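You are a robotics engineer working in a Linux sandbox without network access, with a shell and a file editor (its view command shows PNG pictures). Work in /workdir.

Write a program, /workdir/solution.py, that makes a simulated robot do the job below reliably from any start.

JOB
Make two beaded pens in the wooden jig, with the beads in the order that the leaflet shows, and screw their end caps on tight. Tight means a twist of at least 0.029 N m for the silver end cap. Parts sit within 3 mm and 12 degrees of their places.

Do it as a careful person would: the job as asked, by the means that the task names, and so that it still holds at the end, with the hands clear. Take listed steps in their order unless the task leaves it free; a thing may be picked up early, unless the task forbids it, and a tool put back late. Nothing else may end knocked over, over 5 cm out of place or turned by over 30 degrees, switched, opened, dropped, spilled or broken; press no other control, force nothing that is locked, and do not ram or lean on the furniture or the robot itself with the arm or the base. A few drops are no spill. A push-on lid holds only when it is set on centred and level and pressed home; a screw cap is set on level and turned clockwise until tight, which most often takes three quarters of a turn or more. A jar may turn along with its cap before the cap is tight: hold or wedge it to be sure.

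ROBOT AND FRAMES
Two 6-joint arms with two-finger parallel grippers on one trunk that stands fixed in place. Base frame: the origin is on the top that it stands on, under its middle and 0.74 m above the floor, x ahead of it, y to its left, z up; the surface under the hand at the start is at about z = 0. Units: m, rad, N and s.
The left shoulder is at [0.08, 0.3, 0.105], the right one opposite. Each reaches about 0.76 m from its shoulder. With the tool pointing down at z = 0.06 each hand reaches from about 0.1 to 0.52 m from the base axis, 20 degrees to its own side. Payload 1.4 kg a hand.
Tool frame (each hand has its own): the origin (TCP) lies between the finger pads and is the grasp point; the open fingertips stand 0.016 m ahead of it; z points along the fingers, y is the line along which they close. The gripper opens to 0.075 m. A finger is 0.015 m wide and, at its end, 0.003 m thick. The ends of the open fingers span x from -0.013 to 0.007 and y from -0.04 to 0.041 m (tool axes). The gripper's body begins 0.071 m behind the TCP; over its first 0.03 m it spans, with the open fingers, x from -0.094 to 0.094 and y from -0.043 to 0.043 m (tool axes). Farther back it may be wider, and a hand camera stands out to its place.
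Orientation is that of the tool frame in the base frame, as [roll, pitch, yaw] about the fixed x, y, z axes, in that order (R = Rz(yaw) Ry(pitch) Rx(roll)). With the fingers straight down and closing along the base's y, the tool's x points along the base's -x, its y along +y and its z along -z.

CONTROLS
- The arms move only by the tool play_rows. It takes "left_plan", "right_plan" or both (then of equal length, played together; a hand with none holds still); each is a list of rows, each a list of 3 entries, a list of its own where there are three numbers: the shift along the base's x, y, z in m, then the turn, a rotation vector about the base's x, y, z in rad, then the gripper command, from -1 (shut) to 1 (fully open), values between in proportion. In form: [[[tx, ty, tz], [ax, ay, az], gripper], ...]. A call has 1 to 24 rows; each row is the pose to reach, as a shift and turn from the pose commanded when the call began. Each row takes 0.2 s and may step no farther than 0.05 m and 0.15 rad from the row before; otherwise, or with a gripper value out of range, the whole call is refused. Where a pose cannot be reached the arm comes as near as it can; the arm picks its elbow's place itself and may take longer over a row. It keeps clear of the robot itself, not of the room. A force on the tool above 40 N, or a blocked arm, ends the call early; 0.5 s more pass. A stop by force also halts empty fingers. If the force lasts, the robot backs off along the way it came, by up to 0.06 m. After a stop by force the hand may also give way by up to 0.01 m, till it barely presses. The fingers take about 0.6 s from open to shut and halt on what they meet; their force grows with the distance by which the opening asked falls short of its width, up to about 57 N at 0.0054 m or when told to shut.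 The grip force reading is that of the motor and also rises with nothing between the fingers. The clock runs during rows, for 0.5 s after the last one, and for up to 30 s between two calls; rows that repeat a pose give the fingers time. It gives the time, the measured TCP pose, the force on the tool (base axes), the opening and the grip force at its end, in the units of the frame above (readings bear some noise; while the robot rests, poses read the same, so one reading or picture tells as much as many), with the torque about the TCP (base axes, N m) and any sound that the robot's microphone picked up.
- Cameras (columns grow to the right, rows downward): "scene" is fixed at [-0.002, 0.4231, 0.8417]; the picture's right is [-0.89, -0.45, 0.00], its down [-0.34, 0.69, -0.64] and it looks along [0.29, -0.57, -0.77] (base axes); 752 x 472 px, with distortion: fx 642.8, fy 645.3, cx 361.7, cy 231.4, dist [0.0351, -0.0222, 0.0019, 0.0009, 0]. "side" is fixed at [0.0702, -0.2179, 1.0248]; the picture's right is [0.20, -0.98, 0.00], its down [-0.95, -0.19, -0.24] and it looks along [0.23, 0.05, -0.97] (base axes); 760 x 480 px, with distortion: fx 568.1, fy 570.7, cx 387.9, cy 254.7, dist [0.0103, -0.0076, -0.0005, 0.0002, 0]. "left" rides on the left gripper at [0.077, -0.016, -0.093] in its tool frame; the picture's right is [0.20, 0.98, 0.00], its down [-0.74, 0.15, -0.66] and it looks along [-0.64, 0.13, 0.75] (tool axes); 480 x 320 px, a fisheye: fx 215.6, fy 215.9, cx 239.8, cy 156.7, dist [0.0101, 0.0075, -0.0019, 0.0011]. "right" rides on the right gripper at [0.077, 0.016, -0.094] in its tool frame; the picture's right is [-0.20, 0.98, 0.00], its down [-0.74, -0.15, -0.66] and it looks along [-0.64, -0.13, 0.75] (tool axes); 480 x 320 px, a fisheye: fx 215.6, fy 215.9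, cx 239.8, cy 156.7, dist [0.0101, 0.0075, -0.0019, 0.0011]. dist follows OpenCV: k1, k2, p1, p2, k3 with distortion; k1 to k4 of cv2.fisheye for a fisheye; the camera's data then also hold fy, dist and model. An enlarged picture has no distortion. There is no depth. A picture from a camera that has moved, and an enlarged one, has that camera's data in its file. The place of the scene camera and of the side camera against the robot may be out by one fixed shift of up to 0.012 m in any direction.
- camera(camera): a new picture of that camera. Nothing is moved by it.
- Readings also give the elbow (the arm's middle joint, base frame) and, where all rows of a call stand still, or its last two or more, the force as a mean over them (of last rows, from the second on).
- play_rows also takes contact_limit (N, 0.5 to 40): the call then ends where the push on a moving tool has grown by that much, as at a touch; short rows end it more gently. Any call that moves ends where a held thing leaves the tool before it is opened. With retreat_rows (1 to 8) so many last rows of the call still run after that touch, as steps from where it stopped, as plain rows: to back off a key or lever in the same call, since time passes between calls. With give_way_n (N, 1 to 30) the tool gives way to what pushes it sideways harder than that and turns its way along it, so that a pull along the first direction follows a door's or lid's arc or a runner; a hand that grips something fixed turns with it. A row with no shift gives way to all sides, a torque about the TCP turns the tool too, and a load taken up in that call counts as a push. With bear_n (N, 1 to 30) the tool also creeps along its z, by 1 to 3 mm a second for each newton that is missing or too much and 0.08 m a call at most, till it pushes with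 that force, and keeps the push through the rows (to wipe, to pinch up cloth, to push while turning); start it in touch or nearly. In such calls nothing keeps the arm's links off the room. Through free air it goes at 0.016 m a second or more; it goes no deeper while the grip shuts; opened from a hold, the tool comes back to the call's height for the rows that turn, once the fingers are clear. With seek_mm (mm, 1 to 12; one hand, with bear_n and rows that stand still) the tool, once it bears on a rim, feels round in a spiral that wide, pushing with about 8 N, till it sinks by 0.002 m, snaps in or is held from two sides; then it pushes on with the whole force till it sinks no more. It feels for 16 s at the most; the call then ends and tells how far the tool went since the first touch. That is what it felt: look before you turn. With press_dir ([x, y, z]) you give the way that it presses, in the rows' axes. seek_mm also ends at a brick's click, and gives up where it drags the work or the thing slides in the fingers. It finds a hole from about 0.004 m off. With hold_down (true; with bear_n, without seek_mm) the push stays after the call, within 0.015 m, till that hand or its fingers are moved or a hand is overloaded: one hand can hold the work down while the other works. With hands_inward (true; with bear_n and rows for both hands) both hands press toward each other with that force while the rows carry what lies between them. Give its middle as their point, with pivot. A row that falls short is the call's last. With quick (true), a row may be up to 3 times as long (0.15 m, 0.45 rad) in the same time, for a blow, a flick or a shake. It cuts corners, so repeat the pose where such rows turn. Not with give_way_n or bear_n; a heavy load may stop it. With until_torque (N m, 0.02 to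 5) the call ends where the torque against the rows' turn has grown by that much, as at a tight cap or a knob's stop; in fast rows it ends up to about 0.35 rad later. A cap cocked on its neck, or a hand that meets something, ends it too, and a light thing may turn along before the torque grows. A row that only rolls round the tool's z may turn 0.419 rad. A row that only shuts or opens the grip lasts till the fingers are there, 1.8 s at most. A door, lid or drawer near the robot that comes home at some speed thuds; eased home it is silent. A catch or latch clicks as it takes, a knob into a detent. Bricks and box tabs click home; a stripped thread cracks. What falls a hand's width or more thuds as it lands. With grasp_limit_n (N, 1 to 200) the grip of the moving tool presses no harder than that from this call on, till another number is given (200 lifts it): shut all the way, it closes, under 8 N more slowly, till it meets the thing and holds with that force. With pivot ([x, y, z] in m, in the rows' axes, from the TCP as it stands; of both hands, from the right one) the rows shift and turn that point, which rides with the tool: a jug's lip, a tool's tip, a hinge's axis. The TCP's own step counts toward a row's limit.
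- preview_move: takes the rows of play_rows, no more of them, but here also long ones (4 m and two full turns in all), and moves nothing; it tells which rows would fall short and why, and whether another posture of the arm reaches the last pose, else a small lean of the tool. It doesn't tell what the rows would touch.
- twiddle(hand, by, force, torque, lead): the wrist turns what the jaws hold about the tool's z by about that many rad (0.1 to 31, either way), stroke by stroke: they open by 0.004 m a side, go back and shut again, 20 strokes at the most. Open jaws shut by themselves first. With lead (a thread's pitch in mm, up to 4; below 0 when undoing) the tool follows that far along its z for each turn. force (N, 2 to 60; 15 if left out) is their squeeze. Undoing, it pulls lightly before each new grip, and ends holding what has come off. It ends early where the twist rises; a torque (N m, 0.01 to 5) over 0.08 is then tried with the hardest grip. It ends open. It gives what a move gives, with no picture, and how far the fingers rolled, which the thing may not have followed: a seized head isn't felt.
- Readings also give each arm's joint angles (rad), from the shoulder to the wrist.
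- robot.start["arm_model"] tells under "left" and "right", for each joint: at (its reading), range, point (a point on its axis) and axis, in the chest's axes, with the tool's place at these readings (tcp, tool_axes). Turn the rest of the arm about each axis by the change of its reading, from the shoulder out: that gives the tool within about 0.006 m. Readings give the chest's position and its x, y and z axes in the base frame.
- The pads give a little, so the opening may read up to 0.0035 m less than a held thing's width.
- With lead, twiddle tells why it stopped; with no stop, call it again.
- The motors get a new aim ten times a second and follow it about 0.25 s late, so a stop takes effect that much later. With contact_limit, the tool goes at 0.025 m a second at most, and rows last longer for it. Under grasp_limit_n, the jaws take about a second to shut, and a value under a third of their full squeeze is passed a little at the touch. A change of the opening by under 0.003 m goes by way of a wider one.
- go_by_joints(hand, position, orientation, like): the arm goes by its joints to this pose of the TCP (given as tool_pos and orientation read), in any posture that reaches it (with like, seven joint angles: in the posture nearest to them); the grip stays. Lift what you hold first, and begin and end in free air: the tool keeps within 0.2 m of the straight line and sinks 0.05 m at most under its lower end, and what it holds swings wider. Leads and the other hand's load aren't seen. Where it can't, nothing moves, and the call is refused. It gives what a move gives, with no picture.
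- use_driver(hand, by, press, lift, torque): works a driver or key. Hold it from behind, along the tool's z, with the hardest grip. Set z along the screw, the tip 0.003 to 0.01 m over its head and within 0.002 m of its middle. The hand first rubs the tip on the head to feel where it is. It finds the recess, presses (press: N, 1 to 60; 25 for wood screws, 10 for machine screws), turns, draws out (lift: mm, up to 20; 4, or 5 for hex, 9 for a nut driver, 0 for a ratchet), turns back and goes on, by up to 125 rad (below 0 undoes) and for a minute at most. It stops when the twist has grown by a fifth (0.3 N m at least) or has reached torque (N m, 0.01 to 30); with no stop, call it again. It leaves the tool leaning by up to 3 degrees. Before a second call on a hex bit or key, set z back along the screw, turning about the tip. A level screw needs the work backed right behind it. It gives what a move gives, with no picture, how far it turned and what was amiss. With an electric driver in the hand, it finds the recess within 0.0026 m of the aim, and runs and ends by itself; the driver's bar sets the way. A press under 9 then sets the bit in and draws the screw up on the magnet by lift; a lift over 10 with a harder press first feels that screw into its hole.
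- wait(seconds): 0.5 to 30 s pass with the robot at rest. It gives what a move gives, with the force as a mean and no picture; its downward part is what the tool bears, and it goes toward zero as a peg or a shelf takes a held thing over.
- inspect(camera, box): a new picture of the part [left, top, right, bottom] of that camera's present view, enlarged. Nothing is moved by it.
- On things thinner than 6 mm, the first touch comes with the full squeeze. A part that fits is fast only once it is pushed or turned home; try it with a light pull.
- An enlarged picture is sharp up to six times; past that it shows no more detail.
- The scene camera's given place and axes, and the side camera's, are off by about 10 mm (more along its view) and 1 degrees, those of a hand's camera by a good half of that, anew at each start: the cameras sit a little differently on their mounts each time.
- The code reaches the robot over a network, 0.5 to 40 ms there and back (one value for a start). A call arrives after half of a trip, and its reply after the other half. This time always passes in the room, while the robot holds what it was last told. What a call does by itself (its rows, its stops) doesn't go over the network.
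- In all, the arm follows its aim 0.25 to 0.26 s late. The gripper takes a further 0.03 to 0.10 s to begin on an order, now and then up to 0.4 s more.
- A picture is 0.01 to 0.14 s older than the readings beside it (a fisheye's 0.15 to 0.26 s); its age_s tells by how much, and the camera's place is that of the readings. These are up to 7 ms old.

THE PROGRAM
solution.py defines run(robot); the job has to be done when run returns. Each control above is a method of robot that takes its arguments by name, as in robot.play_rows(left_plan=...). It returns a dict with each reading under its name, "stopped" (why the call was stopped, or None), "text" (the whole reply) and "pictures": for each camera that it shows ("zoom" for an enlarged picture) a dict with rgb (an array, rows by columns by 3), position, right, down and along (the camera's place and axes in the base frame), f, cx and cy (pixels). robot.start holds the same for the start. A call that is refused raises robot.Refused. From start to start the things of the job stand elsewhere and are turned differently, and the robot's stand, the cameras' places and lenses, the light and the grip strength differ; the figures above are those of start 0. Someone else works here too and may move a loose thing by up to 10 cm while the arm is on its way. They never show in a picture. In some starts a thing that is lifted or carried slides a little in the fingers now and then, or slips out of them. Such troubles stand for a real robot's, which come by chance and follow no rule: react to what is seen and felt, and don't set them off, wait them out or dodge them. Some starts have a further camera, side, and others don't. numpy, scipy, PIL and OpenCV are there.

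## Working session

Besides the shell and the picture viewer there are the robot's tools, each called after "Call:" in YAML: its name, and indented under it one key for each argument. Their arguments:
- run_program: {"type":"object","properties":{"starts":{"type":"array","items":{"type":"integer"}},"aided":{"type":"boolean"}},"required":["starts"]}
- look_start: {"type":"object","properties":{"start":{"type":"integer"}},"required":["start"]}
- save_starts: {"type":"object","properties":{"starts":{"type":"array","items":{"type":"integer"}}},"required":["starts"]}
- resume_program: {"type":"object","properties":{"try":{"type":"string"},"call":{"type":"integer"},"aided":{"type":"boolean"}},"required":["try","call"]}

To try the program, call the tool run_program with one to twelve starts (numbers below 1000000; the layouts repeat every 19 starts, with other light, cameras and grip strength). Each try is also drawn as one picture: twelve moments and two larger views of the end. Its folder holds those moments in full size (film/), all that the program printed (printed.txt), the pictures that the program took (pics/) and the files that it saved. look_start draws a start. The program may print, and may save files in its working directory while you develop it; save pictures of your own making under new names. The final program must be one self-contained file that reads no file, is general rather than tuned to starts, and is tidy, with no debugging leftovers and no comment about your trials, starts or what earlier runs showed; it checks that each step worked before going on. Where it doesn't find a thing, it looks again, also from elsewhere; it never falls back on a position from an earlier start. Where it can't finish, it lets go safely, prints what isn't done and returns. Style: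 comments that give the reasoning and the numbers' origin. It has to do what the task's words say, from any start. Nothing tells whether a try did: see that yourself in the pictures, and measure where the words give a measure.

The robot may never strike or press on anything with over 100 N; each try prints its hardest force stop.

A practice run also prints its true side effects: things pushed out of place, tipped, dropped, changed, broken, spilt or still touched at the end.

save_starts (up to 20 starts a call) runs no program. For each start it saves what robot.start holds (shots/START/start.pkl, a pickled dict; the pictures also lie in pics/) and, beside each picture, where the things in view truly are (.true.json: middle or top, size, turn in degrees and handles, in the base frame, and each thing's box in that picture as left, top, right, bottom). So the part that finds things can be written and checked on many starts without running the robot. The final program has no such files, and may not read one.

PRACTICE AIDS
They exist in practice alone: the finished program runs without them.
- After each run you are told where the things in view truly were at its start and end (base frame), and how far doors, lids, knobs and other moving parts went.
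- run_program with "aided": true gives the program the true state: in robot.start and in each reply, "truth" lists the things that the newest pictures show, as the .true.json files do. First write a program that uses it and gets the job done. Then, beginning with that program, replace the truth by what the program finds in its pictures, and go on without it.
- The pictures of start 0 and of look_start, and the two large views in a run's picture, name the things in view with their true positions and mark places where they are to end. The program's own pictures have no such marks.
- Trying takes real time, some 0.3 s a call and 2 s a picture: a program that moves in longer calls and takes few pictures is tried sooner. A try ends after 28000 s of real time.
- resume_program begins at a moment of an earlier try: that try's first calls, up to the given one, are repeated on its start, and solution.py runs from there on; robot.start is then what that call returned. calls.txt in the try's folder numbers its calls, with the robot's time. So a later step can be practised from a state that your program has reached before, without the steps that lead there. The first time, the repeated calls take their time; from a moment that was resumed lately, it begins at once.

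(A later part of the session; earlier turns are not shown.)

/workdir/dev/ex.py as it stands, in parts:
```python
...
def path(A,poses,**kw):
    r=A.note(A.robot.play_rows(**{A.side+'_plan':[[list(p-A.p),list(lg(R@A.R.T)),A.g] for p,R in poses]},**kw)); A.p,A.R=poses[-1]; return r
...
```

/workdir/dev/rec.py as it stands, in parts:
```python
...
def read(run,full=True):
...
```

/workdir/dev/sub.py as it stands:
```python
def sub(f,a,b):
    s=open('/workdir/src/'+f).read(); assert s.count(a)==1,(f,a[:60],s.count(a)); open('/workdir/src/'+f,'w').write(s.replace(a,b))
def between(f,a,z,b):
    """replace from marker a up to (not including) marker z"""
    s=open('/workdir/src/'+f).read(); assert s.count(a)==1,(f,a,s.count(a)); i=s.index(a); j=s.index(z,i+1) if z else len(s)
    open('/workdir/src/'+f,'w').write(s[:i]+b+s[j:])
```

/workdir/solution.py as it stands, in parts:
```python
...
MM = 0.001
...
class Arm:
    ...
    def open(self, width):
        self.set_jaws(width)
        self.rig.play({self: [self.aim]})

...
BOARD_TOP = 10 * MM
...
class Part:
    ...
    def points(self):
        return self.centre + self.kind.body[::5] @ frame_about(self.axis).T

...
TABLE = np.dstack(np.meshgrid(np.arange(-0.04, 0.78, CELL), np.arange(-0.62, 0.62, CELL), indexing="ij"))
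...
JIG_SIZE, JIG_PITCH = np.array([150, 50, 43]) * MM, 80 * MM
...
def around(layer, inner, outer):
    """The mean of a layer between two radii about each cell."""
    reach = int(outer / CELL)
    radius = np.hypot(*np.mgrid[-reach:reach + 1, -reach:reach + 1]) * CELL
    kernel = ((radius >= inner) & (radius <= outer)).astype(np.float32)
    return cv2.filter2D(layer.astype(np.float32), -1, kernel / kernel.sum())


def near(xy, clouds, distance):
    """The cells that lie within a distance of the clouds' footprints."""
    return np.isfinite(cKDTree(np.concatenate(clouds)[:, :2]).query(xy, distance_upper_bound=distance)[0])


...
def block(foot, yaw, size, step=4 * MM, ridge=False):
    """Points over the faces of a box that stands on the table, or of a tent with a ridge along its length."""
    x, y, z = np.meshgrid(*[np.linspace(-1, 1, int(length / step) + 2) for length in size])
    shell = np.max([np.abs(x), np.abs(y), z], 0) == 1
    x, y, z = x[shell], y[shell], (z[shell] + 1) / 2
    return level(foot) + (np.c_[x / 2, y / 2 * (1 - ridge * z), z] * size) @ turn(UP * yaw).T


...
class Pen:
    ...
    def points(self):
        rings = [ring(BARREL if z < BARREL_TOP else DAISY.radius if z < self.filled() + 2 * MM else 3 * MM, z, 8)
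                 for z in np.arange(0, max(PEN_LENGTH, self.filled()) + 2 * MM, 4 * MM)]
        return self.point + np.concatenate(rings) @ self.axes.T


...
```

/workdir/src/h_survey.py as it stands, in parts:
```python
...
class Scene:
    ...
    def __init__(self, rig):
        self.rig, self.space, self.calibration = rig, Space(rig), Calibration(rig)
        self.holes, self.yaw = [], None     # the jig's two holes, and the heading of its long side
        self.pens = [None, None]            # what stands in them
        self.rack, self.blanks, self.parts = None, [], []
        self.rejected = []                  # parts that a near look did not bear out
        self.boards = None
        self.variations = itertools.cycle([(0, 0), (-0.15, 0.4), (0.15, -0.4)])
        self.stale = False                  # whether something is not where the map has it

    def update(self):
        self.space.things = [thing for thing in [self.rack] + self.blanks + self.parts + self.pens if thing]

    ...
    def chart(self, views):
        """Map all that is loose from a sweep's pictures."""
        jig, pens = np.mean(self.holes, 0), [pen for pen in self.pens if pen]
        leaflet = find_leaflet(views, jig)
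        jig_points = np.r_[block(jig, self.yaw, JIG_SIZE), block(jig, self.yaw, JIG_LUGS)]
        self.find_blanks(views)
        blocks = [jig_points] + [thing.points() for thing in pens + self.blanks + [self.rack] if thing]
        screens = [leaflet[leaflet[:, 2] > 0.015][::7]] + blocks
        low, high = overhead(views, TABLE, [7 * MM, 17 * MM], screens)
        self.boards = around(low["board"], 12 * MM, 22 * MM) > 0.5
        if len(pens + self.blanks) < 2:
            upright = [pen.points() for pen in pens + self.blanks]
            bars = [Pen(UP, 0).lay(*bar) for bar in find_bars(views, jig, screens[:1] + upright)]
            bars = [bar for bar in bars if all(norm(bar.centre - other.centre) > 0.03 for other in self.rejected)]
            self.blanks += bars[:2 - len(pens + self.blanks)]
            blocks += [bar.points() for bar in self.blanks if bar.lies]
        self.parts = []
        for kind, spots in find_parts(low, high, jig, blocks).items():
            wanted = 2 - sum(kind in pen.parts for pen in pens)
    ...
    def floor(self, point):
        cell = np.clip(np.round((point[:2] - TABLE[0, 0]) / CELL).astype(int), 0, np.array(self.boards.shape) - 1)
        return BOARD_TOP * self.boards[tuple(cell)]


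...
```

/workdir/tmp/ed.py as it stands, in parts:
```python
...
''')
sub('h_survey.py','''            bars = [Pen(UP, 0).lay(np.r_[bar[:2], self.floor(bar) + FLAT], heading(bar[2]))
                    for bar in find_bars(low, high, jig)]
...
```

Call:
run_program:
  starts: [190,191,192,194]

```text
start 190: the program ran to its end; ended at 497 s after 520 calls; force stops 0; side effects: none; picture: runs/059_start190/film.png
truly, at the start (base frame, m): pen blank middle [0.417, 0.09, 0.082], turned -85.0 degrees; purple round bead middle [0.346, 0.235, 0.008], turned 160.0 degrees; black daisy bead middle [0.25, -0.042, 0.009], turned -87.0 degrees; yellow drum bead middle [0.248, -0.083, 0.007], turned 98.0 degrees; pink round bead middle [0.093, 0.008, 0.007], turned 30.0 degrees; pen blank middle [0.421, 0.018, 0.082], turned -85.0 degrees; purple round bead middle [0.211, -0.092, 0.008], turned 100.0 degrees; black daisy bead middle [0.376, -0.259, 0.009], turned -11.0 degrees; yellow drum bead middle [0.272, -0.29, 0.017], turned 130.0 degrees; pink round bead middle [0.331, -0.459, 0.007], turned 139.0 degrees; silver end cap middle [0.322, 0.072, 0.017], turned -45.0 degrees; silver end cap middle [0.425, -0.064, 0.007], turned 18.0 degrees; bearing cover middle [0.365, 0.3, 0.005], turned -87.0 degrees; bearing cover middle [0.365, 0.36, 0.005], turned -93.0 degrees; catch tray middle [0.48, 0.325, 0.009], turned -90.0 degrees; crank handle middle [0.237, 0.321, 0.009], turned -90.0 degrees
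truly, at the end (base frame, m): pen blank middle [0.325, -0.13, 0.082], turned -150.0 degrees; purple round bead middle [0.325, -0.13, 0.101], turned 63.0 degrees; black daisy bead middle [0.325, -0.049, 0.117], turned -118.0 degrees; yellow drum bead middle [0.325, -0.13, 0.133], turned 89.0 degrees; pink round bead middle [0.325, -0.05, 0.147], turned 140.0 degrees; pen blank middle [0.325, -0.05, 0.082], turned -90.0 degrees; purple round bead middle [0.325, -0.049, 0.101], turned 111.0 degrees; black daisy bead middle [0.325, -0.13, 0.117], turned 33.0 degrees; yellow drum bead middle [0.324, -0.05, 0.133], turned 147.0 degrees; pink round bead middle [0.325, -0.13, 0.147], turned -163.0 degrees; silver end cap middle [0.326, -0.13, 0.161], turned -77.0 degrees; silver end cap middle [0.325, -0.05, 0.161], turned -14.0 degrees; crank handle middle [0.237, 0.321, 0.009], turned -90.0 degrees; bead board middle [0.216, -0.304, 0.008], turned -112.0 degrees; bearing cover middle [0.365, 0.3, 0.005], turned -87.0 degrees; bearing cover middle [0.365, 0.36, 0.005], turned -93.0 degrees
Both pens are made.

start 191: the program ran to its end; ended at 726 s after 748 calls; force stops 0; side effects: none; picture: runs/059_start191/film.png
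truly, at the start (base frame, m): pen blank middle [0.489, 0.254, 0.082], turned -104.0 degrees; purple round bead middle [0.434, 0.353, 0.008], turned -97.0 degrees; black daisy bead middle [0.271, 0.288, 0.019], turned -85.0 degrees; yellow drum bead middle [0.468, 0.317, 0.007], turned -9.0 degrees; pink round bead middle [0.615, 0.237, 0.007], turned -132.0 degrees; pen blank middle [0.469, 0.185, 0.082], turned -104.0 degrees; purple round bead middle [0.244, -0.198, 0.008], turned -17.0 degrees; black daisy bead middle [0.178, 0.019, 0.009], turned 120.0 degrees; yellow drum bead middle [0.3, 0.112, 0.007], turned -168.0 degrees; pink round bead middle [0.447, 0.119, 0.007], turned -149.0 degrees; silver end cap middle [0.34, 0.36, 0.007], turned 69.0 degrees; silver end cap middle [0.245, 0.052, 0.007], turned 180.0 degrees; pen blank rack middle [0.479, 0.22, 0.02], turned -104.0 degrees; bead board middle [0.257, 0.273, 0.008], turned -77.0 degrees; bearing cover middle [0.415, 0.45, 0.005], turned -87.0 degrees; bead board middle [0.355, -0.14, 0.008], turned -90.0 degrees
truly, at the end (base frame, m): pen blank middle [0.375, 0.02, 0.082], turned -149.0 degrees; purple round bead middle [0.374, 0.101, 0.101], turned -146.0 degrees; black daisy bead middle [0.374, 0.1, 0.117], turned 129.0 degrees; yellow drum bead middle [0.374, 0.02, 0.133], turned -45.0 degrees; pink round bead middle [0.375, 0.019, 0.147], turned 141.0 degrees; pen blank middle [0.374, 0.1, 0.082], turned -90.0 degrees; purple round bead middle [0.375, 0.02, 0.101], turned 36.0 degrees; black daisy bead middle [0.375, 0.02, 0.117], turned 90.0 degrees; yellow drum bead middle [0.374, 0.1, 0.133], turned 172.0 degrees; pink round bead middle [0.374, 0.101, 0.147], turned -89.0 degrees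; silver end cap middle [0.375, 0.02, 0.161], turned 11.0 degrees; silver end cap middle [0.374, 0.1, 0.161], turned -179.0 degrees; bead board middle [0.257, 0.275, 0.008], turned -76.0 degrees; crank handle middle [0.287, 0.471, 0.009], turned -90.0 degrees; bead board middle [0.355, -0.14, 0.008], turned -90.0 degrees; bearing cover middle [0.415, 0.45, 0.005], turned -87.0 degrees
Trouble: the load has slipped out of the fingers
Trouble: the load has slipped out of the fingers
Both pens are made.

start 192: the program ran to its end; ended at 746 s after 799 calls; force stops 0; side effects: none; picture: runs/059_start192/film.png
truly, at the start (base frame, m): pen blank middle [0.483, 0.256, 0.082], turned -70.0 degrees; purple round bead middle [0.616, 0.264, 0.008], turned -115.0 degrees; black daisy bead middle [0.491, 0.081, 0.009], turned 81.0 degrees; yellow drum bead middle [0.326, 0.191, 0.017], turned -151.0 degrees; pink round bead middle [0.443, 0.109, 0.007], turned -141.0 degrees; pen blank middle [0.506, 0.188, 0.082], turned -70.0 degrees; purple round bead middle [0.183, -0.159, 0.008], turned -56.0 degrees; black daisy bead middle [0.303, 0.084, 0.009], turned 143.0 degrees; yellow drum bead middle [0.386, -0.292, 0.007], turned 84.0 degrees; pink round bead middle [0.211, -0.235, 0.007], turned -69.0 degrees; silver end cap middle [0.479, -0.071, 0.007], turned 84.0 degrees; silver end cap middle [0.448, -0.108, 0.007], turned -5.0 degrees; bearing cover middle [0.415, 0.4, 0.005], turned -87.0 degrees; pen blank rack middle [0.494, 0.222, 0.02], turned -70.0 degrees; bead board middle [0.315, 0.21, 0.008], turned -73.0 degrees; bead board middle [0.412, -0.183, 0.008], turned -96.0 degrees
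truly, at the end (base frame, m): pen blank middle [0.375, 0.05, 0.082], turned -151.0 degrees; purple round bead middle [0.375, -0.03, 0.101], turned -122.0 degrees; black daisy bead middle [0.375, 0.05, 0.117], turned 80.0 degrees; yellow drum bead middle [0.375, 0.05, 0.133], turned -160.0 degrees; pink round bead middle [0.375, -0.029, 0.147], turned -131.0 degrees; pen blank middle [0.375, -0.03, 0.082], turned 150.0 degrees; purple round bead middle [0.375, 0.05, 0.101], turned -39.0 degrees; black daisy bead middle [0.375, -0.03, 0.117], turned 131.0 degrees; yellow drum bead middle [0.375, -0.029, 0.133], turned 124.0 degrees; pink round bead middle [0.375, 0.049, 0.147], turned 11.0 degrees; silver end cap middle [0.376, -0.029, 0.161], turned 95.0 degrees; silver end cap middle [0.375, 0.05, 0.161], turned -132.0 degrees; crank handle middle [0.287, 0.421, 0.009], turned -90.0 degrees; bead board middle [0.315, 0.21, 0.008], turned -73.0 degrees; bearing cover middle [0.415, 0.4, 0.005], turned -87.0 degrees; bead board middle [0.413, -0.186, 0.008], turned -97.0 degrees
Trouble: the load has slipped out of the fingers
Trouble: the fingers missed the end cap
Trouble: the load has slipped out of the fingers
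Both pens are made.

start 194: the program ran to its end; ended at 604 s after 624 calls; force stops 0; side effects: none; picture: runs/059_start194/film.png
truly, at the start (base frame, m): pen blank middle [0.492, 0.153, 0.082], turned -73.0 degrees; purple round bead middle [0.406, -0.131, 0.008], turned -66.0 degrees; black daisy bead middle [0.229, 0.13, 0.009], turned 150.0 degrees; yellow drum bead middle [0.245, -0.185, 0.007], turned 121.0 degrees; pink round bead middle [0.219, 0.065, 0.007], turned -33.0 degrees; pen blank middle [0.51, 0.083, 0.082], turned -73.0 degrees; purple round bead middle [0.256, -0.082, 0.008], turned -67.0 degrees; black daisy bead middle [0.458, -0.159, 0.009], turned 133.0 degrees; yellow drum bead middle [0.379, -0.044, 0.007], turned 169.0 degrees; pink round bead middle [0.427, -0.088, 0.007], turned -12.0 degrees; silver end cap middle [0.322, 0.159, 0.017], turned -82.0 degrees; silver end cap middle [0.412, -0.215, 0.007], turned 118.0 degrees; bearing cover middle [0.365, 0.3, 0.005], turned -87.0 degrees; bearing cover middle [0.365, 0.36, 0.005], turned -93.0 degrees; catch tray middle [0.48, 0.325, 0.009], turned -90.0 degrees; bead board middle [0.305, -0.29, 0.008], turned -90.0 degrees
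truly, at the end (base frame, m): pen blank middle [0.325, -0.13, 0.082], turned -150.0 degrees; purple round bead middle [0.325, -0.13, 0.101], turned -38.0 degrees; black daisy bead middle [0.325, -0.131, 0.117], turned 110.0 degrees; yellow drum bead middle [0.325, -0.13, 0.133], turned 82.0 degrees; pink round bead middle [0.325, -0.05, 0.147], turned -29.0 degrees; pen blank middle [0.325, -0.05, 0.082], turned -89.0 degrees; purple round bead middle [0.325, -0.05, 0.101], turned -55.0 degrees; black daisy bead middle [0.325, -0.05, 0.117], turned 154.0 degrees; yellow drum bead middle [0.325, -0.05, 0.133], turned -142.0 degrees; pink round bead middle [0.325, -0.13, 0.147], turned -2.0 degrees; silver end cap middle [0.326, -0.05, 0.161], turned -153.0 degrees; silver end cap middle [0.325, -0.13, 0.161], turned 139.0 degrees; crank handle middle [0.237, 0.321, 0.009], turned -90.0 degrees; bead board middle [0.305, -0.29, 0.008], turned -90.0 degrees; bearing cover middle [0.365, 0.3, 0.005], turned -87.0 degrees; bearing cover middle [0.365, 0.36, 0.005], turned -93.0 degrees
Trouble: the purple bead is not where it was seen
Both pens are made.
```

```bash
cd /workdir; for r in 190 191 192 194; do echo "== $r"; grep -E -A4 "DROPPED|TROUBLE" runs/059_start$r/log.txt | grep -E "DROPPED|TROUBLE|chart|slip|examined| pick " | cut -c1-170 | head -24; done; grep -l " slip " runs/0[45]*/log.txt | while read f; do grep -q DROPPED $f || (echo $f; grep -B6 " slip " $f | cut -c1-140); done
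```

```text
== 190
== 191
200/199s f35 DROPPED part [374.0 100.7 162.5]
201/202s f35 slip [374.4 100.9 180.5]
208/207s f36 pick [274.0 290.0 18.9] [0.0 0.0 1000.0] left 0.737 0.349 0.55 True
223/225s f37 DROPPED part [352.6 158.3 172.1]
224/229s f37 slip [353.5 157.8 190.1]
225/230s f37 TROUBLE the load has slipped out of the fingers 
309/298s f37 chart dai314,240 dai178,18 yel468,317 yel299,112 pin447,120 pin615,237 end344,364 end246,52
311/298s f37 pick [314.0 240.0 18.9] [0.0 0.0 1000.0] left 0.411 -0.698 0.55 True
324/319s f38 DROPPED part [375.3 16.5 182.7]
325/323s f38 slip [375.5 16.9 201.0]
326/324s f38 TROUBLE the load has slipped out of the fingers 
410/393s f38 chart dai178,16 dai256,-162 yel469,317 yel299,112 pin615,237 pin447,119 end344,364 end246,54
412/393s f38 pick [178.0 16.0 8.9] [0.0 0.0 1000.0] right 0.721 1.22 0.55 True
== 192
159/158s f25 DROPPED part [353.1 -64.0 160.1]
160/162s f25 slip [350.0 -60.6 178.6]
161/163s f25 TROUBLE the load has slipped out of the fingers 
245/231s f25 chart pur617,266 pur259,-134 dai306,84 dai498,82 yel387,-294 yel331,190 pin443,112 pin213,-235 end486,-70 end452,-110
247/231s f25 pick [616.8 266.0 7.4] [0.0 0.0 1000.0] left 2.98 -0.524 0.55 True
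354/329s f48 DROPPED part [378.4 -31.4 153.1]
355/333s f48 slip [375.2 -28.0 169.2]
362/337s f49 pick [498.0 82.0 8.9] [0.0 0.0 1000.0] left 0.738 -0.698 0.55 True
620/577s f105 TROUBLE the fingers missed the end cap 
624/577s f105 pick [455.8 -111.9 6.9] [0.0 956.3 -292.4] left 15.3 -1.61 0.72 False
657/623s f107 DROPPED part [359.4 21.3 164.8]
658/626s f107 slip [355.9 25.3 181.9]
659/627s f107 TROUBLE the load has slipped out of the fingers 
743/695s f107 chart end280,-44
745/695s f107 pick [280.0 -44.0 6.5] [0.0 0.0 1000.0] right 0.721 0.873 0.55 True
== 194
196/197s f35 TROUBLE the purple bead is not where it was seen 
280/270s f35 chart pur266,16 dai228,130 dai462,-162 yel243,-186 yel377,-41 pin425,-90 pin216,66 end414,-216 end324,156
282/270s f35 pick [266.2 15.8 7.4] [0.0 0.0 1000.0] left 0.721 -1.05 0.55 True
310/302s f40 DROPPED part [324.1 -49.1 152.6]
311/306s f40 slip [323.1 -47.3 168.2]
318/310s f41 pick [228.0 130.0 8.9] [0.0 0.0 1000.0] right 0.721 1.22 0.55 True
506/495s f79 DROPPED part [326.1 -129.0 161.2]
507/498s f79 slip [322.9 -124.2 182.1]
514/503s f80 pick [216.2 65.7 6.3] [0.0 0.0 1000.0] left 0.721 -1.05 0.55 True
```

```bash
cd /workdir && cat src/a_geom.py src/c_shape.py src/d_calib.py; cat dev/clean.py; python3 dev/clean.py; awk 'length>120' solution.py | wc -l; wc -l solution.py
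```

```text
"""Make two beaded pens in the jig: blanks, purple, daisy, yellow and pink beads, end caps.

The arms read several degrees wrong and their joints stick, so the program first calibrates
them against the beads lying on the table, and then fits every part under the eyes of both
hand cameras: one hand carries the part, the other watches from the side.
Lengths are in metres and angles in radians; MM turns millimetres into metres.
"""
import copy
import itertools
from collections import Counter, namedtuple
from functools import cached_property

import cv2
import numpy as np
from scipy import ndimage
from scipy.sparse.csgraph import shortest_path
from scipy.spatial import cKDTree
from scipy.spatial.transform import Rotation

MM = 0.001
EX, EY, UP = np.eye(3)


class Trouble(Exception):
    """A step did not work out; the caller tries again or gives the job up."""


class Lost(Trouble):
    """Something is not where it was thought to be; the table has to be looked over again."""


# ---------------------------------------------------------------- geometry

def norm(v):
    return np.linalg.norm(v, axis=-1)


def unit(v):
    return np.asarray(v, float) / (norm(v)[..., None] + 1e-12)


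def turn(vector):
    return Rotation.from_rotvec(vector).as_matrix()


def turn_of(matrix):
    return Rotation.from_matrix(matrix).as_rotvec()


def heading(yaw):
    return np.array([np.cos(yaw), np.sin(yaw), 0.0])


def bearing(v):
    return np.arctan2(v[..., 1], v[..., 0])


def wrap(angle):
    return (angle + np.pi) % (2 * np.pi) - np.pi


def level(v):
    return np.asarray(v) * [1.0, 1.0, 0.0]


def attitude(yaw, tilt, bank=0.0):
    """Tool axes with the fingers leaning by tilt from straight down toward the heading yaw, and sideways by bank."""
    return turn(UP * yaw) @ turn(-EY * tilt) @ np.diag([-1.0, 1.0, -1.0]) @ turn(EX * bank)


def frame_about(axis, toward=EX):
    """Axes whose z is the given one and whose x lies as near to `toward` as it can."""
    z = unit(axis)
    y = np.cross(z, toward)
    y = unit(y if norm(y) > 0.1 else np.cross(z, np.roll(toward, 1)))
    return np.column_stack([np.cross(y, z), y, z])


class Chain:
    """Kinematics of one arm, for one posture or a stack of them."""

    JOINTS = [0, 1, 3, 4, 5, 6]     # of the seven angles that are read, the third is a dummy

    def __init__(self, start, side):
        model = start["arm_model"][side]
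        chest, axes = np.array(start["chest position"]), np.array(start["chest axes"])
        self.rest = np.array(model["at"])[self.JOINTS]
        self.low, self.high = np.array(model["range"])[self.JOINTS].T
        self.low[2] = 0.42      # the arm is stretched out at 0.38, and cannot be steered about there
        self.points = np.array(model["point"])[self.JOINTS] @ axes + chest
        self.axes = unit(np.array(model["axis"])[self.JOINTS] @ axes)
        self.tcp = np.array(model["tcp"]) @ axes + chest
        self.tool = turn(turn_of((np.array(model["tool_axes"]) @ axes).T))
        self.skew = np.array([np.cross(np.eye(3), a) for a in self.axes])
        self.base = level(self.points[0])

    def moved(self, shift, lean):
        """The same arm on a base that is shifted and leans."""
        other, R = copy.copy(self), turn(lean)
        other.points, other.tcp = ((p - self.base) @ R.T + self.base + shift for p in (self.points, self.tcp))
        other.axes, other.tool, other.skew = self.axes @ R.T, R @ self.tool, R @ self.skew @ R.T
        return other

    def forward(self, q):
        """TCP, tool axes, and each joint's place and axis."""
        angle = (np.asarray(q) - self.rest)[..., None, None]
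        step = np.eye(3) + np.sin(angle) * self.skew + (1 - np.cos(angle)) * (self.skew @ self.skew)
        R, at = step[..., 0, :, :], np.broadcast_to(self.points[0], np.shape(q)[:-1] + (3,))
        places, axes = [at], [R @ self.axes[0]]
        for j in range(1, 6):
            at = at + R @ (self.points[j] - self.points[j - 1])
            R = R @ step[..., j, :, :]
            places.append(at)
            axes.append(R @ self.axes[j])
        return at + R @ (self.tcp - self.points[5]), R @ self.tool, np.stack(places, -2), np.stack(axes, -2)

    def pose(self, q):
        return self.forward(q)[:2]

    def jacobian(self, q, point=np.zeros(3)):
        """Pose of a point of the tool, and its shift and turn for each joint."""
        p, R, places, axes = self.forward(q)
        p = p + R @ point
        return p, R, np.concatenate([np.cross(axes, p[..., None, :] - places), axes], -1).swapaxes(-1, -2)

    def solve(self, p, R, low, high, seed=None):
        """Postures between low and high that come nearest to a stack of poses, and which of them get there."""
        p, R = np.reshape(p, (-1, 3)), np.reshape(R, (-1, 3, 3))
        q = np.tile(self.rest if seed is None else seed, (len(p), 1))
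        if seed is None:
            # The first joint aims at the wrist; the last makes up the rest of the heading.
            wrist = p + R @ (self.tool.T @ (self.points[5] - self.tcp + 0.055 * UP))
            swing = wrap(bearing(wrist - self.base) - bearing(self.points[5] - self.base))
            roll = wrap(bearing(R[:, :, 1]) - bearing(self.tool[:, 1]) - swing)
            q[:, 0] += swing * np.sign(self.axes[0, 2])
            q[:, 5] += roll * np.sign(self.axes[5, 2])
        weight, live = np.array([1, 1, 1, 0.1, 0.1, 0.1]), np.arange(len(p))
        q, reached = np.clip(q, low, high), np.zeros(len(p), bool)
        for _ in range(25):
            now, axes, J = self.jacobian(q[live])
            error = np.c_[p[live] - now, turn_of(R[live] @ axes.swapaxes(1, 2))] * weight
            reached[live] = norm(error) < 1e-5
            Jt, free = (J * weight[:, None]).swapaxes(1, 2), True
            for _ in range(2):
                # Joints that the step would take past their ends are left out of it.
                Jt = Jt * free
                step = np.linalg.solve(Jt @ Jt.swapaxes(1, 2) + 1e-5 * np.eye(6), Jt @ error[..., None])[..., 0]
                free = np.where(step > 0, q[live] < high, q[live] > low)[..., None]
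            q[live] = np.clip(q[live] + step * 0.4 / np.maximum(np.abs(step).max(1, keepdims=True), 0.4), low, high)
            live = live[np.abs(step).max(1) > 1e-5]
            if not len(live):
                break
        return q, reached

    def gravity(self, q):
        """Gravity's torque on each joint (kg m), for rough masses of upper arm, forearm and hand."""
        p, R, places, axes = self.forward(q)
        lumps = ((1.3, (places[..., 1, :] + places[..., 2, :]) / 2, 2),
                 (1.0, (places[..., 2, :] + places[..., 3, :]) / 2, 3),
                 (1.0, p + R @ [-0.04, 0.0, -0.14], 6))
        return sum(mass * (np.cross(at[..., None, :] - places, -UP) * axes).sum(-1) * (np.arange(6) < borne)
                   for mass, at, borne in lumps)


# ---------------------------------------------------------------- shapes and their outlines

def ring(radius, height, count=48):
    angle = np.arange(count) * 2 * np.pi / count
    return np.column_stack([radius * np.cos(angle), radius * np.sin(angle), np.full(count, height)])


class Kind:
    """A kind of small part: a body of revolution about its bore, measured in pictures (mm)."""

    def __init__(self, name, profile, colour=None):
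        self.name, self.colour = name, colour
        profile = np.array(profile) * MM
        self.body = np.concatenate([ring(r, z) for r, z in profile])
        self.radius, self.height = profile[:, 0].max(), np.ptp(profile[:, 1])
        self.ends = profile[[0, -1]]


def bulge(diameter, height, end):
    """Profile of a bead whose side is an arc from end face to end face."""
    sag = (diameter - end) / 2
    arc = (height ** 2 / 4 + sag ** 2) / (2 * sag)
    return [(diameter / 2 - arc + np.sqrt(arc ** 2 - z ** 2), z) for z in np.linspace(-height / 2, height / 2, 13)]


# Colours are log(red / green) and log(blue / green) less those of the table, which cancels a camera's cast.
GREY, BOARD, JIG_WOOD = (-0.12, 0.24), (-0.28, 0.24), (0.10, -0.20)
PURPLE = Kind("purple bead", bulge(18, 14.8, 9.2), (0.08, 0.95))
DAISY = Kind("daisy bead", bulge(20.9, 17.8, 10.3))
YELLOW = Kind("yellow bead", bulge(15, 14.1, 12.6), (0.02, -0.85))
PINK = Kind("pink bead", bulge(15.9, 12.6, 9.3), (0.52, 0.62))
CAP = Kind("end cap", [(6.4, -6.5), (6.3, 3.0), (5.3, 5.1), (3.2, 6.0), (0.1, 6.5)])
BEADS = (PURPLE, DAISY, YELLOW, PINK)       # the leaflet's order, from the barrel up
UNDER = dict(zip(BEADS + (CAP,), (None,) + BEADS))
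BORE, CHAMFER = 2 * MM, 1.0 * MM            # a bore's radius, and how far down its straight part begins

# A blank from its point up: a cone, a six-sided barrel 11 mm across the flats, and the rod for the beads.
SHOULDER, BARREL_TOP, PEN_LENGTH, ROD = 13 * MM, 88 * MM, 153 * MM, 1.5 * MM
BARREL_MIDDLE = (SHOULDER + BARREL_TOP) / 2
FLAT, BARREL, HOLE = 5.5 * MM, 6.2 * MM, 6.8 * MM       # from the axis to a flat, a corner, and a hole's corner
CAP_SEAT = 150 * MM                         # where the mouth of a loose cap rests on the thread
SEAT = 5 * MM                               # the height of the point in the rack and in the jig

# A finger as two convex pieces, in tool axes, with y counted outward from the face of its pad.
PAD_CORNER = np.array([7, 0, 15]) * MM
FINGER_TIP = np.array([(7, 0, 15), (-4.5, 0, 15), (-20, 0, -2), (7, 0, -12), (7, 1, 15.6), (7, 2.2, 16),
                       (7, 3.3, 15.4), (-4.5, 2.3, 15.4), (7, 9, -12), (-24, 4, -6)]) * MM
FINGER_ROOT = np.array([(7, 0, -12), (7, 9, -12), (-20, 0, -2), (-24, 4, -6), (-53, 0, -36), (-53, 12, -36),
                        (7, 0, -60), (7, 38, -50), (-100, 0, -58), (-100, 20, -58)]) * MM


def on_finger(points, side, width):
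    return points * [1, side, 1] + EY * side * width / 2


def hull(pixels):
    return cv2.convexHull(np.asarray(pixels, np.float32))[:, 0].astype(float)


def trace(corners, closed=True, step=3.0):
    """An outline: rows of x, y and the normal, evenly along a line; outward for a hull."""
    corners = np.r_[corners, corners[:1]] if closed else corners
    legs = np.diff(corners, axis=0)
    run = np.r_[0, np.cumsum(norm(legs))]
    at = np.arange(step / 2, run[-1], step)
    leg = np.searchsorted(run, at) - 1
    along = unit(legs[leg])
    return np.c_[corners[leg] + along * (at - run[leg])[:, None], along[:, 1], -along[:, 0]]


def outside(outline, covers, margin=3.0):
    """The part of an outline that none of the convex covers hides."""
    for corners in covers:
        along = unit(np.roll(corners, -1, 0) - corners)
        normal = np.c_[along[:, 1], -along[:, 0]]
        outline = outline[(outline[:, :2] @ normal.T - (corners * normal).sum(1)).max(1) > margin]
    return outline


def finger_covers(view, tcp, tool, width, sides=(-1, 1)):
    return [hull(view.project(tcp + on_finger(piece, side, width) @ tool.T))
            for side in sides for piece in (FINGER_TIP, FINGER_ROOT)]


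def part_outline(view, kind, centre, axis=UP, mouth=True):
    """The silhouette of a part and, if an open end faces the camera, the mouth of its bore."""
    axes = frame_about(axis)
    outline = trace(hull(view.project(centre + kind.body @ axes.T)))
    facing = unit(view.eye - centre) @ axis
    if mouth and (facing < -0.25 or facing > 0.25 and kind is not CAP):
        circle = ring(BORE, np.sign(facing) * (kind.height / 2 - CHAMFER))
        outline = np.r_[outline, trace(hull(view.project(centre + circle @ axes.T)))]
    return outline


def shaft_outline(view, low, high, ends=(False, False)):
    """The two sides of a prism between two rings of points, and those of its ends that are free."""
    rings = [view.project(points) for points in (low, high)]
    middles = [pixels.mean(0) for pixels in rings]
    outline = trace(hull(np.concatenate(rings)))
    along = outline[:, 2:] @ unit(middles[1] - middles[0])
    return outline[(np.abs(along) < 0.12) | (along < 0) & ends[0] | (along > 0) & ends[1]]


class Edges:
    """The edges of a picture, and the fitting of outlines to them."""

    BINS = 16
    FAINT = 0.008       # a relative slope of brightness (per px) a little above the wood's grain

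    def __init__(self, view):
        self.view = view
        image = cv2.GaussianBlur(view.rgb.astype(np.float32), (0, 0), 1.4)
        light = cv2.blur(image, (41, 41)) + 20
        gx, gy = (cv2.Sobel(image, -1, *order, scale=1 / 8) / light for order in ((1, 0), (0, 1)))
        a, b = (gx * gx - gy * gy).mean(2), 2 * (gx * gy).mean(2)
        slope, angle = np.sqrt(np.hypot(a, b)), np.arctan2(b, a) / 2
        normal = np.dstack([np.cos(angle), np.sin(angle)])
        normal *= np.where(normal[..., 0] * gx.sum(2) + normal[..., 1] * gy.sum(2) < 0, -1, 1)[..., None]
        grid = view.grid
        ahead, behind = view.sample(slope, grid + normal), view.sample(slope, grid - normal)
        crest = (slope > ahead) & (slope >= behind) & (slope > self.FAINT / 2)
        slope, ahead, behind = slope[crest], ahead[crest], behind[crest]
        self.cells, self.normals = grid[crest], normal[crest]
        self.points = self.cells + self.normals * ((ahead - behind) / (4 * slope - 2 * ahead - 2 * behind))[:, None]
        self.weights = slope ** 2 / (slope ** 2 + self.FAINT ** 2)
        self.tree = cKDTree(np.c_[self.points, 6 * self.normals])
        self.maps = {}

    def map(self, index, dark):
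        """How near each pixel is to an edge with the given normal."""
        key = (index % (self.BINS if dark else self.BINS // 2), dark)
        if key not in self.maps:
            agree = self.normals @ heading(index * 2 * np.pi / self.BINS)[:2]
            image = np.zeros(self.view.size[::-1], np.float32)
            image[self.cells[:, 1], self.cells[:, 0]] = \
                self.weights * np.clip(((agree if dark else np.abs(agree)) - 0.88) / 0.07, 0, 1)
            self.maps[key] = cv2.GaussianBlur(cv2.dilate(image, np.ones((3, 3))), (0, 0), 0.9)
        return self.maps[key]

    def votes(self, outline, reach, dark):
        """The share of the outline that lies on edges, for each shift up to reach."""
        total = np.zeros((2 * reach + 1, 2 * reach + 1), np.float32)
        bins = np.round(bearing(outline[:, 2:]) * self.BINS / (2 * np.pi)).astype(int)
        for (x, y), index in zip(np.round(outline[:, :2]).astype(int) - reach, bins):
            patch = self.map(index, dark)[max(y, 0):max(y + len(total), 0), max(x, 0):max(x + len(total), 0)]
            total[max(-y, 0):, max(-x, 0):][:patch.shape[0], :patch.shape[1]] += patch
        return total / len(outline)

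    def nearest(self, outline, dark):
        """For each point of an outline, how far along its normal the nearest like edge is, and its weight."""
        found = [self.tree.query(outline * [1, 1, 6 * sign, 6 * sign]) for sign in ((1,) if dark else (1, -1))]
        index = np.choose(np.argmin([f[0] for f in found], 0), [f[1] for f in found])
        gap = self.points[index] - outline[:, :2]
        agree = np.abs((self.normals[index] * outline[:, 2:]).sum(1))
        return (gap * outline[:, 2:]).sum(1), self.weights[index] * (agree > 0.9) * (norm(gap) < 4)

    def fit(self, outline, anchor, reach, grow=0.0, swing=0.0, dark=False):
        """Shift the outline onto the edges, scaling and turning it about the anchor within grow and swing.

        With dark, the inside has to be the darker side. Returns the anchor's new place, the scale,
        the turn, and the share of the outline that was found (0 to 1).
        """
        outline = outline[self.view.holds(outline[:, :2], 3)]
        if len(outline) < 8 or len(self.points) < 8:
            return Fit(anchor, 1.0, 0.0, 0.0)
        spot, normal = (outline[:, :2] - anchor) @ [1, 1j], outline[:, 2:] @ [1, 1j]
        extent, reach = np.abs(spot).max(), int(reach)

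        def placed(shift, warp):
            rows = np.c_[spot * np.exp(warp) + shift, normal * np.exp(1j * warp.imag)]
            return rows.view(float) + np.r_[anchor, 0, 0]

        def tried(limit):
            return np.linspace(-limit, limit, 1 + 2 * int(limit * extent / 3 + 0.7)) * (limit * extent > 0.9)

        lure = 1 - 0.12 * (np.hypot(*np.mgrid[-reach:reach + 1, -reach:reach + 1]) / reach) ** 2
        best = -1
        for option in (tried(grow)[:, None] + 1j * tried(swing)).ravel():
            votes = self.votes(placed(0, option)[::1 + len(spot) // 150], reach, dark) * lure
            if votes.max() > best:
                y, x = np.unravel_index(votes.argmax(), votes.shape)
                best, warp, shift = votes.max(), option, x - reach + 1j * (y - reach)
        firmness = np.diag([0.05, 0.05, 1 / (grow + 1e-5) ** 2, 1 / (swing + 1e-5) ** 2])
        for slack in (2.0, 1.5, 1.0, 0.8, 0.8):
            now = placed(shift, warp)
            gap, weight = self.nearest(now, dark)
            weight = weight / (1 + (gap / slack) ** 2)
            lever = spot * np.conj(normal)
            J = np.c_[now[:, 2:], lever.real, -lever.imag]
            step = np.linalg.solve(J.T * weight @ J + firmness,
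                                   J.T @ (weight * gap) - firmness @ [0, 0, warp.real, warp.imag])
            shift, warp = shift + step[0] + 1j * step[1], warp + step[2] + 1j * step[3]
        gap, weight = self.nearest(placed(shift, warp), dark)
        return Fit(anchor + [shift.real, shift.imag], np.exp(warp.real), warp.imag,
                   np.mean(weight * np.exp(-(gap / 1.5) ** 2)))


Fit = namedtuple("Fit", "pixel scale turn share")


# ---------------------------------------------------------------- calibration

BOARD_TOP = 10 * MM
Sighting = namedtuple("Sighting", "view direction spread")      # in the camera's axes; spread in rad


def wood_colour(views):
    """The table's colour as this camera renders it: the median of all brownish pixels."""
    logs = np.concatenate([view.logs[:150:3, 60:-60:3].reshape(-1, 3) for view in views])
    brown = (logs[:, 0] > 0.03) & (logs[:, 0] - logs[:, 1] > 0.3) & (logs[:, 1] > -0.7)
    return np.median(logs[brown], 0)


def like(tint, colour, spread):
    """How near each pixel's colour is to the given one, from 0 to 1."""
    return np.exp(-0.5 * ((tint[..., 0] - colour[0]) ** 2 + (tint[..., 1] - colour[1]) ** 2) / spread ** 2)


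def bare(tint):
    """Pixels that show the table or a bead board."""
    red, blue, light = np.moveaxis(tint, -1, 0)
    wood = (np.abs(red + 0.5 * blue) < 0.06) & (blue > -0.14) & (blue < 0.12)
    return (wood | (like(tint, BOARD, 0.07) > 0.5) & (red < -0.21)) & (light > -1.0)


def share_of(tint, colour):
    """How much of each pixel is of a strong colour, whatever dull colour it is blended with."""
    red, blue = tint[..., 0], tint[..., 1]
    along = (red * colour[0] + blue * colour[1]) / (colour[0] ** 2 + colour[1] ** 2)
    across = (red * colour[1] - blue * colour[0]) / np.hypot(*colour)
    return along * (np.abs(across) < 0.1 + 0.16 * along) * (tint[..., 2] > -1.9)


def coloured_beads(view, kind):
    """Pixels of the round patches of a bead's colour and size that have the table round them."""
    tint = view.tint()
    share, table = share_of(tint, kind.colour), bare(tint)
    count, labels, stats, centres = cv2.connectedComponentsWithStats((share > 0.5).astype(np.uint8))
    found = []
    for label in range(1, count):
        if stats[label, 4] < 12 or not view.holds(centres[label], stats[label, 2:4].max() / 2 + 2):
            continue
        patch = np.zeros_like(labels, np.uint8)
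        cv2.fillConvexPoly(patch, hull(np.argwhere(labels == label)[:, ::-1]).astype(int), 1)
        pixels = np.argwhere(patch)[:, ::-1]
        centre = pixels.mean(0)
        expected = hull(view.project(view.on_plane(centre, kind.height / 2) + kind.body))
        thin, long = np.sqrt(np.linalg.eigvalsh(np.cov(pixels.T)))
        round_it = cv2.dilate(patch, np.ones((11, 11))) > cv2.dilate(patch, np.ones((5, 5)))
        if 0.55 < len(pixels) / (cv2.contourArea(expected.astype(np.float32)) + 1e-6) < 1.7 and long < 1.45 * thin \
                and share[labels == label].max() > 0.78 and table[round_it].mean() > 0.4:
            found.append(centre)
    return found


def fingertip(view, side, reach):
    """Where the corner of a finger's pad shows in its own hand's camera: first by its dark shape, then by its edges."""
    corner = view.project(view.tcp + view.tool @ on_finger(PAD_CORNER, side, view.width))
    cover = finger_covers(view, view.tcp, view.tool, view.width, [side])[0] - corner
    value = cv2.blur(view.rgb.max(2), (3, 3)).astype(float)
    inside = cv2.fillConvexPoly(np.zeros((81, 81)), np.round(cover + 40).astype(int), 1)
    rim = (inside - cv2.GaussianBlur(inside, (0, 0), 6)) * (np.hypot(*np.mgrid[-40:41, -40:41]) < 36)
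    rim /= np.where(rim > 0, rim[rim > 0].sum(), -rim[rim < 0].sum())
    finger, table = np.percentile(value, [3, 60])
    score = cv2.filter2D(np.clip(1.5 - 2 * (value - finger) / (table - finger), 0, 1), -1, rim)
    start = view.grid[np.unravel_index(np.argmax(score * (norm(view.grid - corner) < reach)), score.shape)]
    outline = trace(cover + start, step=1.5)
    return view.edges.fit(outline[norm(outline[:, :2] - start) < 40], start, 5, swing=0.1, dark=True)


def robust_fit(misses, start, centre, spread, slack, rounds):
    """Gauss-Newton with Cauchy's weights on pairs of misses, each value held near its centre by its spread."""
    x = start.copy()
    for _ in range(rounds):
        miss = misses(x)
        J = np.array([(misses(x + step) - miss).ravel() for step in np.diag(spread * 1e-4)]).T * 1e4
        weight = np.repeat(1 / (1 + (norm(miss) / (3 * slack)) ** 2), 2) / slack
        x -= spread * np.linalg.solve(J.T * weight @ J + np.eye(len(x)),
                                      J.T @ (weight * miss.ravel()) + (x - centre) / spread)
    misses(x)
    return x


class Calibration:
    """Bundle adjustment of both arms' errors against things that are seen from several postures."""

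    SPREAD = np.r_[0.012, 0.015, 0.012, 0.04, 0.035, 0.035,     # joint offsets: 2 to 6 degrees, most in the wrist
                   1e-6, 0.015, 0.015, 0.05, 0.03, 1e-6,        # flex per kg m
                   [0.006] * 3, [0.01] * 3,                     # the camera's shift and turn
                   0.012, 0.004, 0.004, 0.008, 0.015, 1e-6]     # the base's shift and lean

    def __init__(self, rig):
        self.arms = rig.arms
        self.tips = []      # (point in the tool's axes, sighting)

    def solve(self, marks, slack=1.0, rounds=3):
        """Fit the arms and the places of the marks: things with a centre, sightings and a known height."""
        groups = []
        for arm in self.arms:
            seen = [(i, s) for i, mark in enumerate(marks) for s in mark.sightings if s.view.arm is arm]
            tips = [(point, s) for point, s in self.tips if s.view.arm is arm]
            both = [s for _, s in seen + tips]
            groups.append((np.array([i for i, _ in seen], int), np.reshape([s.view.q for _, s in seen], (-1, 6)),
                           np.reshape([point for point, _ in tips], (-1, 3)),
                           np.reshape([s.direction for s in both], (-1, 3)), np.array([s.spread for s in both])))
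        cameras = {}

        def misses(x):
            centres, out = x[48:].reshape(-1, 3), []
            for arm, errors, (index, q, tips, directions, spreads) in zip(self.arms, x[:48].reshape(2, 24), groups):
                if cameras.get(arm, [None])[0] != errors.tobytes():
                    arm.correct(errors.copy())
                    # The fingertips are read only some millimetres wrong in the starting posture.
                    home = (arm.pose(arm.chain.rest)[0] - arm.chain.tcp)[:2] / (5 * MM)
                    cameras[arm] = errors.tobytes(), *arm.camera(q), home
                _, eye, axes, home = cameras[arm]
                towards = np.r_[np.einsum("ni,nij->nj", centres[index] - eye, axes), (tips - arm.lens) @ arm.lens_axes]
                out += [(unit(towards) - directions)[:, :2] / spreads[:, None], [home]]
            return np.concatenate(out)

        heights = [mark.expected_height() for mark in marks]
        x = robust_fit(misses, np.concatenate([arm.errors for arm in self.arms] + [mark.centre for mark in marks]),
                       np.concatenate([np.zeros(48)] + [[*m.centre[:2], z] for m, (z, _) in zip(marks, heights)]),
                       np.concatenate([self.SPREAD] * 2 + [[0.1, 0.1, leeway] for _, leeway in heights]), slack, rounds)
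        for mark, centre in zip(marks, x[48:].reshape(-1, 3)):
            mark.centre = centre


class Part:
    """A bead or cap as far as it is known."""

    def __init__(self, kind, centre, sightings=(), axis=UP):
        self.kind, self.centre, self.sightings = kind, centre, list(sightings)
        self.axis, self.floor = axis, None
        self.examined = False   # whether its axis has been made sure of
        self.failed = []        # attitudes in which a hand did not get it

    def rest(self):
        """How high its middle is above what it rests on."""
        return -(self.kind.body @ frame_about(self.axis)[2]).min()

    def points(self):
        return self.centre + self.kind.body[::5] @ frame_about(self.axis).T

    def expected_height(self):
        """The height of its middle, and how far that may be off."""
        if self.floor is None:
            return self.kind.height / 2 + BOARD_TOP / 3, 5 * MM
        return self.floor + self.kind.height / 2, 0.5 * MM


def gather(kind, sightings, radius):
    """Group sightings by where their rays come down: the fullest group first, one sighting a view."""
    parts, height = [], kind.height / 2 + BOARD_TOP / 3
    while len(sightings) > 1:
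        eyes = np.array([s.view.eye for s in sightings])
        rays = np.array([s.view.axes @ s.direction for s in sightings])
        spots = eyes + rays * ((height - eyes[:, 2]) / rays[:, 2])[:, None]
        apart = norm(np.cross(spots[:, None] - eyes, rays))
        weight = np.exp(-(apart / radius) ** 2)
        best = weight.sum(1).argmax()
        members = {id(sightings[i].view): i for i in np.argsort(-apart[best]) if apart[best, i] < 1.5 * radius}
        members = list(members.values())
        if len(members) < 2:
            break
        parts.append(Part(kind, np.median(spots[members], 0), [sightings[i] for i in members]))
        sightings = [s for i, s in enumerate(sightings) if i not in members]
    return parts
"""final build: src without log statements"""
import ast, glob
src = ''.join(open(f).read() for f in sorted(glob.glob('/workdir/src/*.py')))
def is_log(v):
    return isinstance(v, ast.Call) and getattr(v.func, 'id', '') == 'log' or isinstance(v, ast.IfExp) and is_log(v.body)
drop = set()
for n in ast.walk(ast.parse(src)):
    if isinstance(n, ast.Expr) and is_log(n.value): drop |= set(range(n.lineno, n.end_lineno + 1))
out = ''.join(l for i, l in enumerate(src.splitlines(True), 1) if i not in drop)
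ast.parse(out); open('/workdir/solution.py', 'w').write(out)
print(len(out.splitlines()), 'lines; longest', max(map(len, out.splitlines())))
2346 lines; longest 135
30
2346 solution.py
```

```bash
cd /workdir && python3 - <<'EOF'
import sys; sys.path.insert(0,'dev')
from sub import *
sub('h_survey.py','''        self.boards = None
''','''        self.floors = None                  # for each cell of the map, the height of what a part there rests on
''')
sub('h_survey.py','''        self.boards = around(low["board"], 12 * MM, 22 * MM) > 0.5
''','''        self.floors = BOARD_TOP * (around(low["board"], 12 * MM, 22 * MM) > 0.5)
        for cloud in [block(jig, self.yaw, JIG_SIZE)] + ([self.rack.points()] if self.rack else []):
            self.floors[ndimage.binary_erosion(near(TABLE, [cloud], 4 * MM), iterations=4)] = cloud[:, 2].max()
''')
sub('h_survey.py','''np.array(self.boards.shape) - 1)
        return BOARD_TOP * self.boards[tuple(cell)]''','''np.array(self.floors.shape) - 1)
        return self.floors[tuple(cell)]''')
EOF
cat > dev/unused.py <<'EOF'
import ast,collections,re
s=open('/workdir/solution.py').read(); t=ast.parse(s)
load=collections.Counter(); store={}
for n in ast.walk(t):
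    if isinstance(n,ast.Name): (load.update([n.id]) if isinstance(n.ctx,ast.Load) else store.setdefault(n.id,n.lineno))
    elif isinstance(n,ast.Attribute): (load.update([n.attr]) if isinstance(n.ctx,ast.Load) else store.setdefault(n.attr,n.lineno))
    elif isinstance(n,(ast.FunctionDef,ast.ClassDef)): store.setdefault(n.name,n.lineno)
print('never read',[(k,l) for k,l in store.items() if not load[k]])
for f in ast.walk(t):
    if isinstance(f,ast.FunctionDef):
        L={n.id for n in ast.walk(f) if isinstance(n,ast.Name) and isinstance(n.ctx,ast.Load)}
        St={n.id for n in ast.walk(f) if isinstance(n,ast.Name) and isinstance(n.ctx,ast.Store)}|{a.arg for a in f.args.args}
        u=St-L-{'_','self'}
        if u: print('unused in',f.name,u)
print('no docstring',[f.name for f in ast.walk(t) if isinstance(f,(ast.FunctionDef,ast.ClassDef)) and not ast.get_docstring(f) and f.end_lineno-f.lineno>4 and f.name!='__init__'])
for i,l in enumerate(s.splitlines(),1):
    if len(l)>120: print(i,l)
EOF
python3 dev/clean.py; python3 dev/unused.py
```

```text
2348 lines; longest 135
never read [('__init__', 84), ('JIG_WOOD', 539), ('_', 787)]
unused in fetch_part {'cost'}
no docstring ['Rack', 'Job', 'push_home', 'work_in', 'work_on', 'seat_blank', 'picks', 'fetch_part', 'thread', 'next_step', 'attempt', 'do', 'misses']
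354         return [[(p - p0).tolist(), turn_of(R @ R0.T).tolist(), self.jaws] for p, R in zip(*self.chain.pose(np.array(rows)))]
360             return self.rig.robot.preview_move(**{self.side + "_plan": self.plan(rows[::-1][::1 + len(rows) // 24][::-1])})["text"]
979     """Middles and directions of what may be fallen barrels, the likeliest first: dark bars with nothing dark round them.
990     bars = peaks(np.max(scores, 0) * likelihood(jig) * (TABLE[..., 0] > 0.04), np.dstack([TABLE, heights[height], yaws[yaw]]), 0.2)
1047     solid = ndimage.binary_opening(low["seen"] & (low["bare"] < 0.25), np.ones((3, 3)))[::2, ::2] & ~near(xy, known, 15 * MM)
1073 FOOT = np.concatenate([block(np.zeros(3), 0, np.array([0.07, 0.2, 0.062]))] + [ring(0.07, z) for z in (0.075, 0.09, 0.105)])
1134             paths = [np.linspace(a, b, 3 + int(np.abs(b - a) @ [0.5, 0.5, 0.4, 0.3, 0.2, 0.12] / 0.025)) for a, b in legs]
1214         return kind.height / 2 + (CAP_SEAT if kind is CAP else BARREL_TOP + sum(k.height for k in BEADS[:BEADS.index(kind)]))
1412                    (0.25, 0, 1.47, 1.48, 1.6, -1.4), (0.3, 0.05, 1.2, 1.45, 1.57, 0), (0.75, 0.15, 1.3, 1.48, 1.85, 1.4),
1439         return max((index for index in (0, 1) if not self.pens[index]), key=lambda i: norm(self.holes[i] - arm.chain.base))
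1487             self.calibration.tips = [(on_finger(PAD_CORNER, side, view.width), Sighting(view, view.direction(fit.pixel), 0.001))
1535                 taken = [part.centre for part in self.parts] + [part.centre for part in self.rejected if part.kind is kind]
1536                 if sum(part.kind is kind for part in self.parts) < wanted and all(norm(spot - other[:2]) > 13 * MM for other in taken):
1551         self.blanks = [Pen(np.r_[spot, SEAT], self.yaw) for spot in (pair or [spot for _, spot in barrels[:1]])[:len(free)]]
1600         outline = barrel_outline(view, shoulder - axes[:, 2] * SHOULDER, axes, SHOULDER + sunk, 0.052, (not sunk, False))
1672         self.rod = Track(lambda view, tip: self.in_sight(view, rod_outline(view, tip, self.pen.axes[:, 2], min(self.free, 0.03))))
1745 TILTS = np.array([-0.6, -0.45, -0.3, -0.1, 0.1, 0.25, 0.35, 0.45, 0.55, 0.66])      # beyond these the hand meets the table
1921                                                        BARREL_TOP, (True, True)), rise=1.0, grow=0.15, swing=0.25, dark=True)
1945         """Pick up a fallen blank, if possible as from the rack: with the tool leaning toward its point by 0.8 to 1.15."""
1970         arms = self.take_posts(arm, scene.holes[index], *self.blank_stations(arm, grip.point, grip.axes, scene.holes[index]))
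1981         top = Track(lambda view, at: barrel_outline(view, at - UP * BARREL_TOP, pen.axes, 0.045, BARREL_TOP, (False, True)),
2006         yaws = AROUND if abs(part.axis[2]) > 0.99 else bearing(part.axis) + np.add.outer([0, np.pi], [-0.15, 0, 0.15]).ravel()
2031                 above = np.repeat(np.sort(above.reshape(len(tilts), -1))[:, 2], len(yaws)) + 2 * np.abs(poses[:, 1] - 0.5)
2115         ways = np.array([heading(yaw) * reach for reach in (0.27, 0.31, 0.35, 0.39) for yaw in np.linspace(-1.0, 0.3, 8)])
2123         return cost + contortion(q) + norm(spots[which] - arm.pose()[0]), q, attitudes[how], spots[which], unit(ways[which])
2160         cost += np.min([self.rate(other, [spots + 0.07 * UP, spots + 0.02 * UP], again, 0.028)[1] for other in self.rig.arms], 0)
2174         arms = self.take_posts(arm, tip, *self.stations(arm, grip.point, tip, (25 * MM, 3 * MM), attitudes, grip.width + 0.01, [pen]))
2196         views = itertools.chain((arm.zoom(centre, 0.028) for arm in watchers), self.look_round(centre, (0.45, 0.7), [pen], 3))
2207             q, cost = self.rate(arm, [centre + rise * UP - attitudes @ pad for rise in (0.025, 0)], attitudes, 0.03, [pen])
2212                 options.append((5 * tilt - len(index) + arm.dread(q[index[0], 0]), arm, q[index[0]], attitudes[index], pad))
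```

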